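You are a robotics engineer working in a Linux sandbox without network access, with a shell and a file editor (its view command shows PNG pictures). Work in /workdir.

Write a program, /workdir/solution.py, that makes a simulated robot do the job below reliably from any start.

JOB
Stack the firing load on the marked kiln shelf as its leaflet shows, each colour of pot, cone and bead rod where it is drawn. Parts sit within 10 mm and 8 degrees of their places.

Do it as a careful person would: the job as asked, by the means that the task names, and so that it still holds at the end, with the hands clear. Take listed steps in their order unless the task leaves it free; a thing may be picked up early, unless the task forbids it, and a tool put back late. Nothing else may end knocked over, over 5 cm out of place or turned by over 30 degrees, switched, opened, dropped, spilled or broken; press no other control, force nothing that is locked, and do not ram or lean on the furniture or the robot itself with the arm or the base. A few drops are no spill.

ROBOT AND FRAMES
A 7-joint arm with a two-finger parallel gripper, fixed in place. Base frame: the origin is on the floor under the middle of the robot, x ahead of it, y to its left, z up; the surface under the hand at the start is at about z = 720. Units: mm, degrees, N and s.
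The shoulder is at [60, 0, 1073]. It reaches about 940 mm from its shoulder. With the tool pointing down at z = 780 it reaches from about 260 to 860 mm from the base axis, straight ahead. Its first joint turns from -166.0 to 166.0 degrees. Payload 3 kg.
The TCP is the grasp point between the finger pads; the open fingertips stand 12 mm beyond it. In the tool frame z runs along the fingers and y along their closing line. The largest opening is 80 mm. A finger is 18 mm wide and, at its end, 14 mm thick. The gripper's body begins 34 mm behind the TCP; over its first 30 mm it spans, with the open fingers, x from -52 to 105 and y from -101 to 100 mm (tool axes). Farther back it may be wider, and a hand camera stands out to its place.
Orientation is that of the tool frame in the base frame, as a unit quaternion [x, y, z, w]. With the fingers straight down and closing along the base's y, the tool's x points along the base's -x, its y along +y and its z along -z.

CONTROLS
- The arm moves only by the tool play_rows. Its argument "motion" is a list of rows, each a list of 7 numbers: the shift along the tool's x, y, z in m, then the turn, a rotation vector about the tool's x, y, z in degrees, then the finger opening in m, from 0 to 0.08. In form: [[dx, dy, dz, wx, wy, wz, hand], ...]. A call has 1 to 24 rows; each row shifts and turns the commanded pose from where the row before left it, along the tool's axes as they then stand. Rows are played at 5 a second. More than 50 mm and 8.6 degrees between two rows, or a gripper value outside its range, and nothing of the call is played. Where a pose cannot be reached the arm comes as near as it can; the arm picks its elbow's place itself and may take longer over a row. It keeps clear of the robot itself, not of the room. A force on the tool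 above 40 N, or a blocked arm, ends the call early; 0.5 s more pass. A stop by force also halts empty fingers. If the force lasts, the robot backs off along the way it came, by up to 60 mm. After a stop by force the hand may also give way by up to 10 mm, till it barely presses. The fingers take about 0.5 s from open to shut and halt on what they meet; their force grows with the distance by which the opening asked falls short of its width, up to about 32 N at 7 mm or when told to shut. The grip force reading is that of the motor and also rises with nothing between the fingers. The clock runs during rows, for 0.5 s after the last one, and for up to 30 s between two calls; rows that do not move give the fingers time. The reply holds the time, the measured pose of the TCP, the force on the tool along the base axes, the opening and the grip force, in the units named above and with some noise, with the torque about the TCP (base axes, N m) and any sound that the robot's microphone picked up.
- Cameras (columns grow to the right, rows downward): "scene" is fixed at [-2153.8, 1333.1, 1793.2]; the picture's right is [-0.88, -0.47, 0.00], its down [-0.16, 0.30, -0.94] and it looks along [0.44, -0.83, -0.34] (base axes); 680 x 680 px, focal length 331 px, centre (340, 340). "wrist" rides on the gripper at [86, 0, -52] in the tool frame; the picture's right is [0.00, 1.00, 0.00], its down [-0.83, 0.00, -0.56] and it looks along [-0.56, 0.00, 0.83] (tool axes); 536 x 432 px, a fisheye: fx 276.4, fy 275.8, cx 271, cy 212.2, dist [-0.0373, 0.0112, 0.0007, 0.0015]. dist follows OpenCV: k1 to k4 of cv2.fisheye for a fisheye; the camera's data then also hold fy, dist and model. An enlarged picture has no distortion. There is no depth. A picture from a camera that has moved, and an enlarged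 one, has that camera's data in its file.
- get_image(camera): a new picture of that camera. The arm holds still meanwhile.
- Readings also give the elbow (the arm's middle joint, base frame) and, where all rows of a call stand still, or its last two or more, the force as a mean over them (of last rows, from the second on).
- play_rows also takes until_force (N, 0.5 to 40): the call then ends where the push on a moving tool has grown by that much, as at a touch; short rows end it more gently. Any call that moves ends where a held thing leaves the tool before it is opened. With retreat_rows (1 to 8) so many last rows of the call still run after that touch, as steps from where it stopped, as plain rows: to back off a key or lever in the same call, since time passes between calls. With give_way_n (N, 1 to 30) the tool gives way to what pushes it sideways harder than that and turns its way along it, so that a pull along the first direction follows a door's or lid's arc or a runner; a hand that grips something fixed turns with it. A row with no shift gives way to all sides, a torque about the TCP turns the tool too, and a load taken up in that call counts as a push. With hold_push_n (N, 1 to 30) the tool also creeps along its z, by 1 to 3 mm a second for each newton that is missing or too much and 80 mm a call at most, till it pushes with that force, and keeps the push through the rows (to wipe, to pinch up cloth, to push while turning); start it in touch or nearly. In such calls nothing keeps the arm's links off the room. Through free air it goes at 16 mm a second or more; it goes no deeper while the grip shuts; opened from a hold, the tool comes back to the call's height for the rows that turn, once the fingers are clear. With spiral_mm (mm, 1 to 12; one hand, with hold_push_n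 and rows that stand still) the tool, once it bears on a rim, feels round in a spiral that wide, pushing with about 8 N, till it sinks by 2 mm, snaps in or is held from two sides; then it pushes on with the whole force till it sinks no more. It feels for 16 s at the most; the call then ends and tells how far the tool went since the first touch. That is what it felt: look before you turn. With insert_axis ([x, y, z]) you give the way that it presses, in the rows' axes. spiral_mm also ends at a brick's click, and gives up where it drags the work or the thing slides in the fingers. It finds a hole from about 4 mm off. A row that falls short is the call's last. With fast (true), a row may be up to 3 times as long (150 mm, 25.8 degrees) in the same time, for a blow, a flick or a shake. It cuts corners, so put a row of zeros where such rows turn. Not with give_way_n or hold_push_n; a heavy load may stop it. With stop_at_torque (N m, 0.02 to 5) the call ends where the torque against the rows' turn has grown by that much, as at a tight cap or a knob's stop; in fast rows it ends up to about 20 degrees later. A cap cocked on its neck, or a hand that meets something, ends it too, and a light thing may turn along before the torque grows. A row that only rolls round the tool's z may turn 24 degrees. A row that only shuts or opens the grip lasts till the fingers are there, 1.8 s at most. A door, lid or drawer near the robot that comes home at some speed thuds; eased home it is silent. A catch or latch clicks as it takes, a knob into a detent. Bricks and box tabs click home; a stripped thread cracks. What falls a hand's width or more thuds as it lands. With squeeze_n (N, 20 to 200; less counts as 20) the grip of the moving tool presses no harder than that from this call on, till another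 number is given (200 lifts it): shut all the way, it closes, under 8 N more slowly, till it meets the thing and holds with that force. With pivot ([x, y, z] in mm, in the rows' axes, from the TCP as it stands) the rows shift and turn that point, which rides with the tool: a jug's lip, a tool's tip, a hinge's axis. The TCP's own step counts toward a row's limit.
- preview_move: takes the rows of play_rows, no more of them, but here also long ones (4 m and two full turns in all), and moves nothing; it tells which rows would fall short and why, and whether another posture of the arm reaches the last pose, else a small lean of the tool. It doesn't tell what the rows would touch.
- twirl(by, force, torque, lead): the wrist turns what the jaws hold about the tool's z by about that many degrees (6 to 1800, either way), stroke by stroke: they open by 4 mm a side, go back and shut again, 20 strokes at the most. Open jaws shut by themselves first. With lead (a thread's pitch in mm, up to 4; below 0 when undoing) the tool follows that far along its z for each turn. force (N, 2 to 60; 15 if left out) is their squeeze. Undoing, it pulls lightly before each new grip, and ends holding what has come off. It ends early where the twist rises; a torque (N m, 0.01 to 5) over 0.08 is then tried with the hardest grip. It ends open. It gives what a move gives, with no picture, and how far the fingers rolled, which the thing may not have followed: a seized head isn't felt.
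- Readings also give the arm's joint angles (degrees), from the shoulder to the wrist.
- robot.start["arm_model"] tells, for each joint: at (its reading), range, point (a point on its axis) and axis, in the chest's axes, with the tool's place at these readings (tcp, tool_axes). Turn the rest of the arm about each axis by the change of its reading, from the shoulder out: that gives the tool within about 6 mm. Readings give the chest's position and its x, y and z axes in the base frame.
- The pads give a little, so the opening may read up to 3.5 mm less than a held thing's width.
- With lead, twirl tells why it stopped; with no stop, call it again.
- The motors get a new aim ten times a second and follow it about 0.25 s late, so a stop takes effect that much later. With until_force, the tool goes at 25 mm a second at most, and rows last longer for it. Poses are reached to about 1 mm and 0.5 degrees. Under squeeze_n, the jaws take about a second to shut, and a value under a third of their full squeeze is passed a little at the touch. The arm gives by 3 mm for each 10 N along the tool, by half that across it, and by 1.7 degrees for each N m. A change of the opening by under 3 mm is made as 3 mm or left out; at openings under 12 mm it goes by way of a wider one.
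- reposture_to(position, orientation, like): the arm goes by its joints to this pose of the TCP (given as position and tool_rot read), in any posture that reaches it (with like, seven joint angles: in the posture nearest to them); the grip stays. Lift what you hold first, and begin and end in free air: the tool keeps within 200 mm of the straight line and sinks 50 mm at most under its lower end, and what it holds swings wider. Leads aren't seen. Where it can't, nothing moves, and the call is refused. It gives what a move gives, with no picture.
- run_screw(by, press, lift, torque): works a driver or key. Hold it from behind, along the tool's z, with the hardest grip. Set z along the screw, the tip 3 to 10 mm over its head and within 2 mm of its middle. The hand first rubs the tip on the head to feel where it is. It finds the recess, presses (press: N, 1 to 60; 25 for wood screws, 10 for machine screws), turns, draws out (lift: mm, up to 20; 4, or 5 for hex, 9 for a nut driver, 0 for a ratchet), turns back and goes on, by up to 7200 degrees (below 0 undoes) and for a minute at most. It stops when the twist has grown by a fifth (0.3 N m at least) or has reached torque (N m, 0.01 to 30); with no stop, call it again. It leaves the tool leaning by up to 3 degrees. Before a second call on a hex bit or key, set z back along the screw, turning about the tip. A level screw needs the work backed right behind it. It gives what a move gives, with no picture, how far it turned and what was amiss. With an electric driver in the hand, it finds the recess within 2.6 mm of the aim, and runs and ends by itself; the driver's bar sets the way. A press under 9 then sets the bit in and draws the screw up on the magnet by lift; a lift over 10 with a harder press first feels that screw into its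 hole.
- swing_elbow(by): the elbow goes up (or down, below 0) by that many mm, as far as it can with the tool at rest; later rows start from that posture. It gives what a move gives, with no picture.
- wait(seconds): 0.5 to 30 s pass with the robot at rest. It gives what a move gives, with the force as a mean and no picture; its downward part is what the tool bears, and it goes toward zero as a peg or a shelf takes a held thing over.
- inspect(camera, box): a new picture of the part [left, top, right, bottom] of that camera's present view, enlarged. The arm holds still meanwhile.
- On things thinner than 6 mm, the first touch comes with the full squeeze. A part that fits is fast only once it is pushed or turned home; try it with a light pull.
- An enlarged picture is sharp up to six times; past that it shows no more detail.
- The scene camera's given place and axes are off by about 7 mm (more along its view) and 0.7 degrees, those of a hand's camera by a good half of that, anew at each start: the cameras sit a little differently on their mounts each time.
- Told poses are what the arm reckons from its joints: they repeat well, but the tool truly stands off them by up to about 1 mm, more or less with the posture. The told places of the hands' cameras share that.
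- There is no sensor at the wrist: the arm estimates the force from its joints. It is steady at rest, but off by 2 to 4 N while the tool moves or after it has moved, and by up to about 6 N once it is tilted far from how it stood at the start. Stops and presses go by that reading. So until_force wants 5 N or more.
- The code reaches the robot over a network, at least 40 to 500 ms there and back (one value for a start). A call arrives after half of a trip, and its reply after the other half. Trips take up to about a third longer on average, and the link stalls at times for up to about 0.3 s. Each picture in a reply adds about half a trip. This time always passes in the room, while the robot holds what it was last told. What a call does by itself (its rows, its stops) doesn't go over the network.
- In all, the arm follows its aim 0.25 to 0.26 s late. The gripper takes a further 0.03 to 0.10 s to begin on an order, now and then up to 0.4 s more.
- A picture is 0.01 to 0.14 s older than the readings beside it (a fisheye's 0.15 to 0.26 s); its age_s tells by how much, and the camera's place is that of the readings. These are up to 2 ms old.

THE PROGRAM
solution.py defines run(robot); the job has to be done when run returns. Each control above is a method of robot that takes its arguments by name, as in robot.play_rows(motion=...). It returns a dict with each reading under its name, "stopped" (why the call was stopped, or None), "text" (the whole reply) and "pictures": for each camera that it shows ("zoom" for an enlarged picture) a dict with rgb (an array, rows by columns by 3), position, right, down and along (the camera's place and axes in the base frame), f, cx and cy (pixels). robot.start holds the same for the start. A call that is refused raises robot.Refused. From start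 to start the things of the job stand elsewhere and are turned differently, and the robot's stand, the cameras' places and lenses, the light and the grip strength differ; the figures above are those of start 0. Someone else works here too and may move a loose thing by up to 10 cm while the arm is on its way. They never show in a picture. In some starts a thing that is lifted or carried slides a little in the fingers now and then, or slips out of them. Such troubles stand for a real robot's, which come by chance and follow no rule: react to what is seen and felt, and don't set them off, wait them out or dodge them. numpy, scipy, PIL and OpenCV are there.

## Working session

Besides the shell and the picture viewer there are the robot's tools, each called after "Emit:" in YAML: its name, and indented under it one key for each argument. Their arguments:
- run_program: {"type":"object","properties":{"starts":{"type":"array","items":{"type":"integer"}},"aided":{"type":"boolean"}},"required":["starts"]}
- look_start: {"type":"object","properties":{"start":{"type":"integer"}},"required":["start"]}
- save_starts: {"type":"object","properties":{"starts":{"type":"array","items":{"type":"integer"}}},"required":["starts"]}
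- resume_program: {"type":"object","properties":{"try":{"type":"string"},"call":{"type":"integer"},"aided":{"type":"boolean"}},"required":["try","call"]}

Start 0 reads:
clock: 0.0
position: [400.3, -273.9, 1009.8]
tool_rot: [0.0, 1.0, 0.0, 0.0]
ft_force: [0.0, 0.0, 0.0]
torque: [0.0, 0.0, 0.0]
opening: 80.1
grip_force: 0.1
joint angles: [9.7, -21.2, -47.7, 143.6, -19.6, 52.7, -23.8]
elbow: [9.0, -70.9, 1387.9]
chest position: [-0.1, -0.1, 1073.0]
chest axes: [[1.0, 0.0, 0.0], [0.0, 1.0, 0.0], [0.0, 0.0, 1.0]]
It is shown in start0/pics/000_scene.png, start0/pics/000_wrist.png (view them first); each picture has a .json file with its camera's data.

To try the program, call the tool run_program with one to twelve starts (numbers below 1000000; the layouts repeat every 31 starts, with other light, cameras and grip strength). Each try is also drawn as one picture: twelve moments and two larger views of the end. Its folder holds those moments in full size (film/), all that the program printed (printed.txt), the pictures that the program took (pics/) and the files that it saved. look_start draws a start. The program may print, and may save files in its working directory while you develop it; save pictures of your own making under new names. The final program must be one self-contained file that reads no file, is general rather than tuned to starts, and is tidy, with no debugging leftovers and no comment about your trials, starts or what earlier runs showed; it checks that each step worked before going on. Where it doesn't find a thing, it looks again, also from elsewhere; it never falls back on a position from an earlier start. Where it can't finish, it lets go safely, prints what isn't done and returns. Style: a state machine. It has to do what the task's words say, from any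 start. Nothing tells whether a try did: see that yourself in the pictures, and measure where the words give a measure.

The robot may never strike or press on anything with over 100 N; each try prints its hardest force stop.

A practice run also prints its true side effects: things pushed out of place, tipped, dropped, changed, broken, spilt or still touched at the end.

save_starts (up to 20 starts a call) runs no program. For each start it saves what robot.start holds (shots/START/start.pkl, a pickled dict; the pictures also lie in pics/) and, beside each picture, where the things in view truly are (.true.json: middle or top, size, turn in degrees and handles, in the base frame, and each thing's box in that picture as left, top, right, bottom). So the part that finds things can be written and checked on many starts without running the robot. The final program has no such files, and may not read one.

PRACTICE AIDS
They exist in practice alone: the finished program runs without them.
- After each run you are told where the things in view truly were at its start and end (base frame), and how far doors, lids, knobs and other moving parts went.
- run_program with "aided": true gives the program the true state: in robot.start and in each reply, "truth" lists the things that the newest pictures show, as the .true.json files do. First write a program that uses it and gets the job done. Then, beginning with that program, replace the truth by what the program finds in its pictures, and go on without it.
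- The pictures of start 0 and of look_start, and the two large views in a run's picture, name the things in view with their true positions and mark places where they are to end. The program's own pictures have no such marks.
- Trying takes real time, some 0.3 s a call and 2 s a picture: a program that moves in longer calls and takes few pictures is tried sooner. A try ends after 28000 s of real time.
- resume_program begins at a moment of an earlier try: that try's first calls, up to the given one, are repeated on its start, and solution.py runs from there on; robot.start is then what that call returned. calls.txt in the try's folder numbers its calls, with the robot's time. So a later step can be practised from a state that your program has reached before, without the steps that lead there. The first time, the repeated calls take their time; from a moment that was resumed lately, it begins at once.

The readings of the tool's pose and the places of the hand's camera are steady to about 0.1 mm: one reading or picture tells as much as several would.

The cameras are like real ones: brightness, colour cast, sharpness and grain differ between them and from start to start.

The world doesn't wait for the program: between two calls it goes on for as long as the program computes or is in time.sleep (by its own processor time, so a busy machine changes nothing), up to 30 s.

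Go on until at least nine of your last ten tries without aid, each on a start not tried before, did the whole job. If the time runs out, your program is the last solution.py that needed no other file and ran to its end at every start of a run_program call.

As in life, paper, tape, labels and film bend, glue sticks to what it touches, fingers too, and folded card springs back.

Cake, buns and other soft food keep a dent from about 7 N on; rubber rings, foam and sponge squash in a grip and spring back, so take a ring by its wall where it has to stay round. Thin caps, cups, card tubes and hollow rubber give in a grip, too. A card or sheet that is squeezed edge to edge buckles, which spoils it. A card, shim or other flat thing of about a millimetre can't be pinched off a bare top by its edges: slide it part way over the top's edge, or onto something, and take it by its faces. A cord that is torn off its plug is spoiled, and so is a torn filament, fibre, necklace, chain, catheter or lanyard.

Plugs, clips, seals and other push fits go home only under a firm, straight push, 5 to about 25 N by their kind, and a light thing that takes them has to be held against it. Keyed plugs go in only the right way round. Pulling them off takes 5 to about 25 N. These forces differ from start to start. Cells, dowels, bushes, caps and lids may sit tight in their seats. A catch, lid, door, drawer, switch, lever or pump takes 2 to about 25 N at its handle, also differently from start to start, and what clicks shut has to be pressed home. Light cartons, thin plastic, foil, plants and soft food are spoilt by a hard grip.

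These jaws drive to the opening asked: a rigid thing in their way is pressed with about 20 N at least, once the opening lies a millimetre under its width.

```bash
cd /workdir; ls -laR . | head -50; cat start0/pics/*.json; nproc; free -g; python3 -c "import cv2, numpy, scipy, PIL; print(cv2.__version__, numpy.__version__, scipy.__version__, PIL.__version__)"; python3 --version; pip list 2>/dev/null
```

```text
.:
total 16
drwxr-xr-x  4 agent agent 4096 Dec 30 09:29 .
drwxr-xr-x 22 root  root  4096 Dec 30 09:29 ..
drwxr-xr-x  2 agent agent 4096 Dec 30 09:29 pics
drwxr-xr-x  3 agent agent 4096 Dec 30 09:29 start0

./pics:
total 8
drwxr-xr-x 2 agent agent 4096 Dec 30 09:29 .
drwxr-xr-x 4 agent agent 4096 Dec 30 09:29 ..

./start0:
total 12
drwxr-xr-x 3 agent agent 4096 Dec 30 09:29 .
drwxr-xr-x 4 agent agent 4096 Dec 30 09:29 ..
drwxr-xr-x 2 agent agent 4096 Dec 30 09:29 pics

./start0/pics:
total 896
drwxr-xr-x 2 agent agent   4096 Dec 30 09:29 .
drwxr-xr-x 3 agent agent   4096 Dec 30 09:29 ..
-rw-r--r-- 1 agent agent    200 Jan  1  1970 000_scene.json
-rw-r--r-- 1 agent agent 534493 Jan  1  1970 000_scene.png
-rw-r--r-- 1 agent agent    271 Jan  1  1970 000_wrist.json
-rw-r--r-- 1 agent agent 361321 Jan  1  1970 000_wrist.png
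{"position": [-2153.8, 1333.1, 1793.2], "right": [-0.8833, -0.4687, 0.0], "down": [-0.1607, 0.3029, -0.9394], "along": [0.4403, -0.8298, -0.3429], "f": 331.0, "cx": 340.0, "cy": 340.0, "age_s": 0.108}{"position": [314.6, -273.7, 1061.1], "right": [-0.0003, 1.0, 0.0007], "down": [0.8273, -0.0001, 0.5618], "along": [0.5618, 0.0007, -0.8273], "f": 276.4, "cx": 271.0, "cy": 212.2, "fy": 275.8, "dist": [-0.0373, 0.0112, 0.0007, 0.0015], "model": "fisheye", "age_s": 0.223}2
               total        used        free      shared  buff/cache   available
Mem:               3           0           3           0           0           3
Swap:              0           0           0
4.12.0 2.3.5 1.16.1 12.3.0
Python 3.13.15
```

View /workdir/start0/pics/000_scene.png

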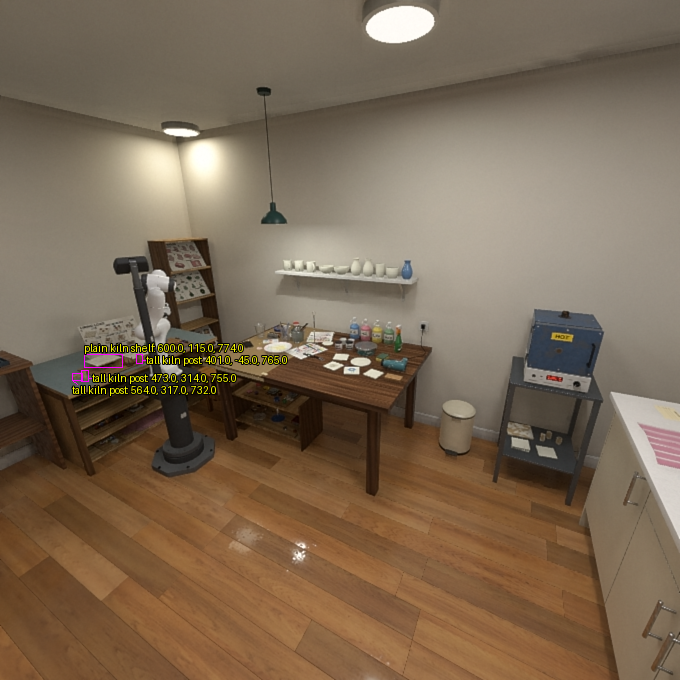

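View /workdir/start0/pics/000_wrist.png

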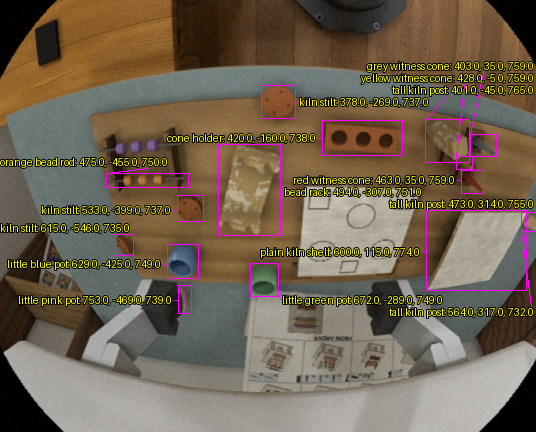

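Emit:
save_starts:
  starts: [0,1,2,3,4,5,6,7,8,9,10,11,12,13,14,15]

```text
shots/0: start.pkl, pics/000_scene.true.json, pics/000_wrist.true.json
shots/1: start.pkl, pics/000_scene.true.json, pics/000_wrist.true.json
shots/2: start.pkl, pics/000_scene.true.json, pics/000_wrist.true.json
shots/3: start.pkl, pics/000_scene.true.json, pics/000_wrist.true.json
shots/4: start.pkl, pics/000_scene.true.json, pics/000_wrist.true.json
shots/5: start.pkl, pics/000_scene.true.json, pics/000_wrist.true.json
shots/6: start.pkl, pics/000_scene.true.json, pics/000_wrist.true.json
shots/7: start.pkl, pics/000_scene.true.json, pics/000_wrist.true.json
shots/8: start.pkl, pics/000_scene.true.json, pics/000_wrist.true.json
shots/9: start.pkl, pics/000_scene.true.json, pics/000_wrist.true.json
shots/10: start.pkl, pics/000_scene.true.json, pics/000_wrist.true.json
shots/11: start.pkl, pics/000_scene.true.json, pics/000_wrist.true.json
shots/12: start.pkl, pics/000_scene.true.json, pics/000_wrist.true.json
shots/13: start.pkl, pics/000_scene.true.json, pics/000_wrist.true.json
shots/14: start.pkl, pics/000_scene.true.json, pics/000_wrist.true.json
shots/15: start.pkl, pics/000_scene.true.json, pics/000_wrist.true.json
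```

Emit:
look_start:
  start: 1

```text
clock: 0.0
position: [240.5, 494.3, 966.2]
tool_rot: [0.0, 1.0, 0.0, 0.0]
ft_force: [0.0, 0.0, 0.0]
torque: [0.0, 0.0, 0.0]
opening: 80.1
grip_force: 0.1
joint angles: [69.2, 4.2, 0.7, 130.1, -0.1, 45.7, 69.9]
elbow: [96.1, 99.0, 1381.9]
chest position: [-0.0, -0.1, 1072.9]
chest axes: [[1.0, 0.0002, 0.0], [-0.0002, 1.0, 0.0], [0.0, 0.0, 1.0]]
pictures: runs/002_start1/pics/000_scene.png, runs/002_start1/pics/000_wrist.png
```

```bash
cd /workdir; ls shots/0 shots/0/pics; cat shots/0/pics/000_wrist.true.json; echo; cat shots/0/pics/000_scene.true.json
```

```text
shots/0:
pics
start.pkl

shots/0/pics:
000_scene.json
000_scene.png
000_scene.true.json
000_wrist.json
000_wrist.png
000_wrist.true.json
{"time_s": 0.0, "things": [{"name": "kiln stilt", "centre": [378.0, -269.0, 737.0], "size": [40.0, 40.0, 15.0], "yaw": -107.0, "tilt": 0, "foot_top_z": [730.0, 745.0], "box": [261, 85, 295, 118]}, {"name": "little pink pot", "centre": [753.0, -469.0, 739.0], "size": [47.0, 47.0, 38.0], "yaw": 3.0, "tilt": 0, "foot_top_z": [720.0, 758.0], "box": [178, 285, 191, 313]}, {"name": "kiln stilt", "centre": [533.0, -399.0, 737.0], "size": [40.0, 40.0, 15.0], "yaw": 14.0, "tilt": 0, "foot_top_z": [730.0, 745.0], "box": [177, 195, 203, 221]}, {"name": "little blue pot", "centre": [629.0, -425.0, 749.0], "size": [47.0, 47.0, 38.0], "yaw": 49.0, "tilt": 0, "foot_top_z": [730.0, 768.0], "box": [167, 244, 198, 278]}, {"name": "kiln stilt", "centre": [615.0, -546.0, 735.0], "size": [40.0, 40.0, 15.0], "yaw": -78.0, "tilt": 28, "foot_top_z": [718.0, 753.0], "box": [115, 234, 133, 255]}, {"name": "little green pot", "centre": [672.0, -289.0, 749.0], "size": [47.0, 47.0, 38.0], "yaw": -16.0, "tilt": 0, "foot_top_z": [730.0, 768.0], "box": [250, 263, 278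, 296]}, {"name": "tall kiln post", "centre": [473.0, 314.0, 755.0], "size": [25.0, 25.0, 70.0], "yaw": -19.0, "tilt": 0, "foot_top_z": [720.0, 790.0], "box": [537, 177, 566, 207]}, {"name": "tall kiln post", "centre": [564.0, 317.0, 732.0], "size": [25.0, 25.0, 70.0], "yaw": -13.0, "tilt": 90, "foot_top_z": [720.0, 745.0], "box": [521, 212, 541, 231]}, {"name": "tall kiln post", "centre": [401.0, -45.0, 765.0], "size": [25.0, 25.0, 70.0], "yaw": 116.0, "tilt": 0, "foot_top_z": [730.0, 800.0], "box": [425, 119, 469, 162]}, {"name": "plain kiln shelf", "centre": [600.0, 115.0, 774.0], "size": [180.0, 180.0, 9.0], "yaw": -90.0, "tilt": 0, "foot_top_z": [770.0, 779.0], "box": [426, 210, 526, 290]}, {"name": "cone holder", "centre": [420.0, -160.0, 738.0], "size": [100.0, 34.0, 16.0], "yaw": -90.0, "tilt": 0, "foot_top_z": [730.0, 746.0], "box": [322, 120, 402, 155]}, {"name": "red witness cone", "centre": [463.0, 35.0, 759.0], "size": [16.0, 14.0, 58.0], "yaw": -90.0, "tilt": 0, "foot_top_z": [730.0, 788.0], "box": [461, 170, 483, 193]}, {"name": "yellow witness cone", "centre": [428.0, -5.0, 759.0], "size": [16.0, 14.0, 58.0], "yaw": -90.0, "tilt": 0, "foot_top_z": [730.0, 788.0], "box": [456, 156, 472, 169]}, {"name": "grey witness cone", "centre": [403.0, 35.0, 759.0], "size": [16.0, 14.0, 58.0], "yaw": -90.0, "tilt": 0, "foot_top_z": [730.0, 788.0], "box": [470, 134, 496, 156]}, {"name": "bead rack", "centre": [494.0, -307.0, 751.0], "size": [104.0, 56.0, 42.0], "yaw": -16.0, "tilt": 0, "foot_top_z": [730.0, 772.0], "box": [218, 144, 280, 235]}, {"name": "orange bead rod", "centre": [475.0, -455.0, 750.0], "size": [132.0, 14.0, 15.0], "yaw": -90.0, "tilt": 0, "foot_top_z": [743.0, 758.0], "box": [106, 173, 188, 187]}]}
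{"time_s": 0.0, "things": [{"name": "kiln stilt", "centre": [378.0, -269.0, 737.0], "size": [40.0, 40.0, 15.0], "yaw": -107.0, "tilt": 0, "foot_top_z": [730.0, 745.0]}, {"name": "little pink pot", "centre": [753.0, -469.0, 739.0], "size": [47.0, 47.0, 38.0], "yaw": 3.0, "tilt": 0, "foot_top_z": [720.0, 758.0]}, {"name": "kiln stilt", "centre": [533.0, -399.0, 737.0], "size": [40.0, 40.0, 15.0], "yaw": 14.0, "tilt": 0, "foot_top_z": [730.0, 745.0]}, {"name": "little blue pot", "centre": [629.0, -425.0, 749.0], "size": [47.0, 47.0, 38.0], "yaw": 49.0, "tilt": 0, "foot_top_z": [730.0, 768.0]}, {"name": "kiln stilt", "centre": [615.0, -546.0, 735.0], "size": [40.0, 40.0, 15.0], "yaw": -78.0, "tilt": 28, "foot_top_z": [718.0, 753.0]}, {"name": "little green pot", "centre": [672.0, -289.0, 749.0], "size": [47.0, 47.0, 38.0], "yaw": -16.0, "tilt": 0, "foot_top_z": [730.0, 768.0]}, {"name": "tall kiln post", "centre": [473.0, 314.0, 755.0], "size": [25.0, 25.0, 70.0], "yaw": -19.0, "tilt": 0, "foot_top_z": [720.0, 790.0], "box": [81, 370, 88, 381]}, {"name": "tall kiln post", "centre": [564.0, 317.0, 732.0], "size": [25.0, 25.0, 70.0], "yaw": -13.0, "tilt": 90, "foot_top_z": [720.0, 745.0], "box": [72, 373, 82, 380]}, {"name": "tall kiln post", "centre": [401.0, -45.0, 765.0], "size": [25.0, 25.0, 70.0], "yaw": 116.0, "tilt": 0, "foot_top_z": [730.0, 800.0], "box": [136, 354, 142, 363]}, {"name": "plain kiln shelf", "centre": [600.0, 115.0, 774.0], "size": [180.0, 180.0, 9.0], "yaw": -90.0, "tilt": 0, "foot_top_z": [770.0, 779.0], "box": [84, 354, 122, 367]}, {"name": "cone holder", "centre": [420.0, -160.0, 738.0], "size": [100.0, 34.0, 16.0], "yaw": -90.0, "tilt": 0, "foot_top_z": [730.0, 746.0]}, {"name": "red witness cone", "centre": [463.0, 35.0, 759.0], "size": [16.0, 14.0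, 58.0], "yaw": -90.0, "tilt": 0, "foot_top_z": [730.0, 788.0]}, {"name": "yellow witness cone", "centre": [428.0, -5.0, 759.0], "size": [16.0, 14.0, 58.0], "yaw": -90.0, "tilt": 0, "foot_top_z": [730.0, 788.0]}, {"name": "grey witness cone", "centre": [403.0, 35.0, 759.0], "size": [16.0, 14.0, 58.0], "yaw": -90.0, "tilt": 0, "foot_top_z": [730.0, 788.0]}, {"name": "bead rack", "centre": [494.0, -307.0, 751.0], "size": [104.0, 56.0, 42.0], "yaw": -16.0, "tilt": 0, "foot_top_z": [730.0, 772.0]}, {"name": "orange bead rod", "centre": [475.0, -455.0, 750.0], "size": [132.0, 14.0, 15.0], "yaw": -90.0, "tilt": 0, "foot_top_z": [743.0, 758.0]}]}
```

View /workdir/runs/002_start1/pics/000_wrist.png

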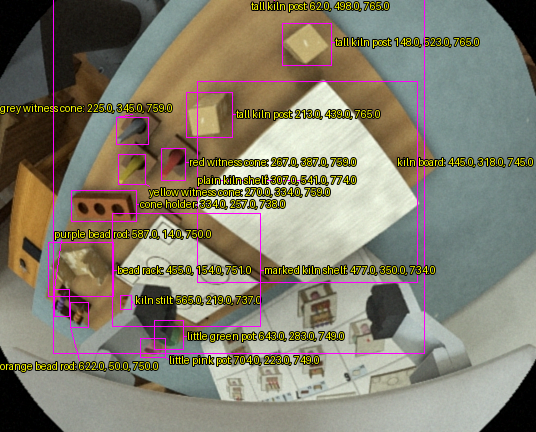

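View /workdir/runs/002_start1/pics/000_scene.png

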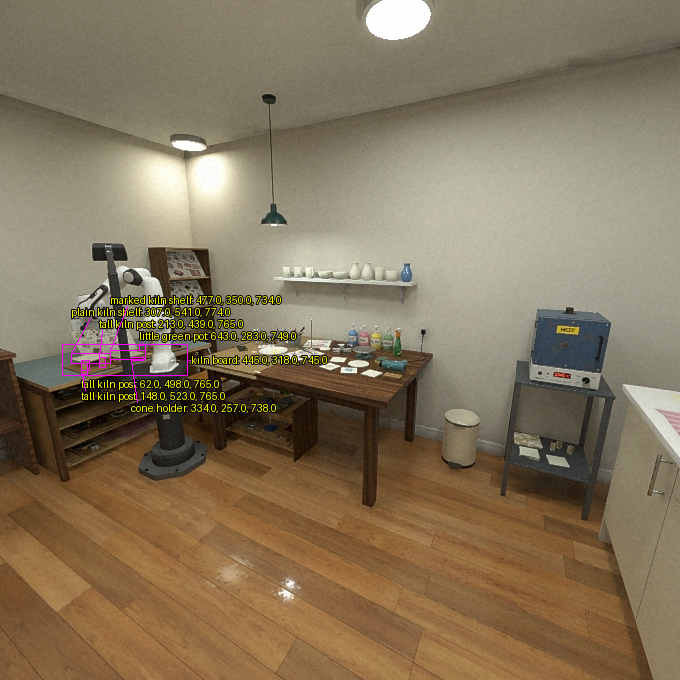

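```bash
cd /workdir; mkdir -p dev; cat > dev/mont.py <<'E'
import pickle,sys,cv2,numpy as np
ims=[]
for s in map(int,sys.argv[2:]):
    d=pickle.load(open(f'shots/{s}/start.pkl','rb'))
    im=d['pictures']['wrist']['rgb'][:,:,::-1].copy()
    cv2.putText(im,str(s),(5,25),0,0.9,(0,255,255),2)
    ims.append(im)
while len(ims)%3: ims.append(ims[0]*0)
cv2.imwrite(sys.argv[1],np.vstack([np.hstack(ims[i:i+3]) for i in range(0,len(ims),3)]))
E
python3 dev/mont.py dev/m1.png 0 1 2 3 4 5 6 7 8; python3 dev/mont.py dev/m2.png 9 10 11 12 13 14 15
python3 - <<'E'
import pickle,json
d=pickle.load(open('shots/0/start.pkl','rb'))
for k,v in d.items():
    if k!='pictures': print(k,':',v)
print({k:v for k,v in d['pictures']['wrist'].items() if k!='rgb'})
for s in range(16):
    d=pickle.load(open(f'shots/{s}/start.pkl','rb'))
    print(s,d['position'],d['tool_rot'],d['joint angles'],d['chest position'])
E
```

```text
stopped : None
text : clock: 0.0
position: [400.3, -273.9, 1009.8]
tool_rot: [0.0, 1.0, 0.0, 0.0]
ft_force: [0.0, 0.0, 0.0]
torque: [0.0, 0.0, 0.0]
opening: 80.1
grip_force: 0.1
joint angles: [9.7, -21.2, -47.7, 143.6, -19.6, 52.7, -23.8]
elbow: [9.0, -70.9, 1387.9]
chest position: [-0.1, -0.1, 1073.0]
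chest axes: [[1.0, 0.0, 0.0], [0.0, 1.0, 0.0], [0.0, 0.0, 1.0]]
clock : 0.0
position : [400.3, -273.9, 1009.8]
tool_rot : [0.0, 1.0, 0.0, 0.0]
ft_force : [0.0, 0.0, 0.0]
torque : [0.0, 0.0, 0.0]
opening : 80.1
grip_force : 0.1
joint angles : [9.7, -21.2, -47.7, 143.6, -19.6, 52.7, -23.8]
elbow : [9.0, -70.9, 1387.9]
chest position : [-0.1, -0.1, 1073.0]
chest axes : [[1.0, 0.0, 0.0], [0.0, 1.0, 0.0], [0.0, 0.0, 1.0]]
arm_model : {'at': [9.69, -21.22, -47.74, 143.62, -19.65, 52.7, -23.82], 'range': [[-164.0, 164.0], [-99.0, 99.0], [-164.0, 164.0], [6.0, 174.0], [-164.0, 164.0], [-33.0, 179.0], [-209.0, 119.0]], 'point': [[60.0, 0.0, 0.0], [60.0, 0.0, 0.0], [-52.7, -19.2, 294.6], [8.5, -70.7, 314.7], [319.8, -238.4, 143.7], [319.8, -238.4, 143.7], [400.3, -273.9, 36.6]], 'axis': [[0.0, 0.0, 1.0], [-0.1683, 0.9857, 0.0], [-0.3567, -0.0609, 0.9322], [0.5669, 0.779, 0.2678], [0.7276, -0.321, -0.6062], [0.404, 0.9148, 0.0004], [-0.0001, 0.0005, -1.0]], 'slides': [False, False, False, False, False, False, False], 'tcp': [400.3, -273.9, -63.4], 'tool_axes': [[-1.0, 0.0001, 0.0001], [0.0001, 1.0, 0.0005], [-0.0001, 0.0005, -1.0]]}
{'position': array([ 314.6, -273.7, 1061.1]), 'right': array([-3.e-04,  1.e+00,  7.e-04]), 'down': array([ 8.273e-01, -1.000e-04,  5.618e-01]), 'along': array([ 5.618e-01,  7.000e-04, -8.273e-01]), 'f': 276.4, 'cx': 271.0, 'cy': 212.2, 'fy': 275.8, 'dist': array([-0.0373,  0.0112,  0.0007,  0.0015]), 'model': 'fisheye', 'age_s': 0.223}
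0 [400.3, -273.9, 1009.8] [0.0, 1.0, 0.0, 0.0] [9.7, -21.2, -47.7, 143.6, -19.6, 52.7, -23.8] [-0.1, -0.1, 1073.0]
1 [240.5, 494.3, 966.2] [0.0, 1.0, 0.0, 0.0] [69.2, 4.2, 0.7, 130.1, -0.1, 45.7, 69.9] [-0.0, -0.1, 1072.9]
2 [425.8, 38.8, 982.2] [0.0, 1.0, 0.0, 0.001] [5.7, -24.3, 0.4, 158.0, 0.2, 46.2, 5.9] [0.2, -0.1, 1073.0]
3 [321.6, 402.9, 999.5] [-0.001, 1.0, 0.0, 0.0] [56.8, -6.1, 0.3, 137.1, 0.0, 49.0, 56.9] [0.1, -0.0, 1073.1]
4 [312.3, 421.9, 1013.5] [0.0, 1.0, 0.0, 0.0] [57.7, -5.4, 1.4, 134.0, 0.2, 51.5, 58.9] [0.1, -0.1, 1073.0]
5 [384.3, 296.4, 1058.1] [0.0, 1.0, 0.0, 0.0] [42.0, -17.8, 0.4, 139.8, 0.2, 57.9, 42.3] [0.1, 0.0, 1073.0]
6 [469.6, -188.1, 991.1] [-0.001, 1.0, 0.0, 0.001] [33.2, -18.8, -57.5, 142.4, -20.7, 49.8, -9.3] [0.0, -0.0, 1073.1]
7 [470.4, 16.9, 968.5] [-0.001, 1.0, 0.0, 0.0] [2.2, -14.6, 0.1, 151.5, 0.0, 43.1, 2.3] [0.2, -0.1, 1073.0]
8 [262.3, 408.1, 965.8] [0.001, 1.0, 0.0, 0.0] [63.7, -6.8, -0.1, 143.6, 0.0, 43.2, 63.7] [-0.2, 0.2, 1073.0]
9 [163.8, 443.9, 1024.0] [-0.001, 1.0, 0.0, 0.0] [76.2, -12.3, 0.6, 139.8, 0.1, 52.6, 76.7] [-0.0, 0.0, 1072.8]
10 [483.0, -74.2, 1022.8] [0.0, 1.0, 0.0, 0.0] [-4.7, -17.0, -5.2, 144.6, -1.9, 52.3, -8.5] [-0.0, -0.0, 1073.0]
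11 [480.2, 88.6, 1018.7] [0.0, 1.0, 0.0, 0.0] [11.8, -16.5, 0.2, 144.9, 0.0, 51.6, 11.9] [-0.2, 0.0, 1073.1]
12 [472.6, 109.4, 1026.5] [0.0, 1.0, 0.001, -0.001] [14.5, -17.6, 0.3, 144.7, 0.2, 53.0, 14.6] [-0.1, 0.0, 1072.8]
13 [546.1, -53.7, 1061.5] [0.0, 1.0, 0.0, 0.0] [0.8, -9.3, -6.9, 130.7, -1.3, 58.6, -5.3] [-0.1, -0.0, 1073.0]
14 [541.3, -34.4, 1073.8] [0.0, 1.0, 0.0, 0.0] [-2.0, -11.1, -2.0, 130.7, -0.4, 60.4, -3.8] [-0.1, -0.2, 1073.0]
15 [396.0, 137.1, 970.4] [0.0, 1.0, 0.0, 0.0] [22.0, -23.7, 0.2, 159.6, 0.1, 44.2, 22.1] [-0.2, 0.0, 1073.0]
```

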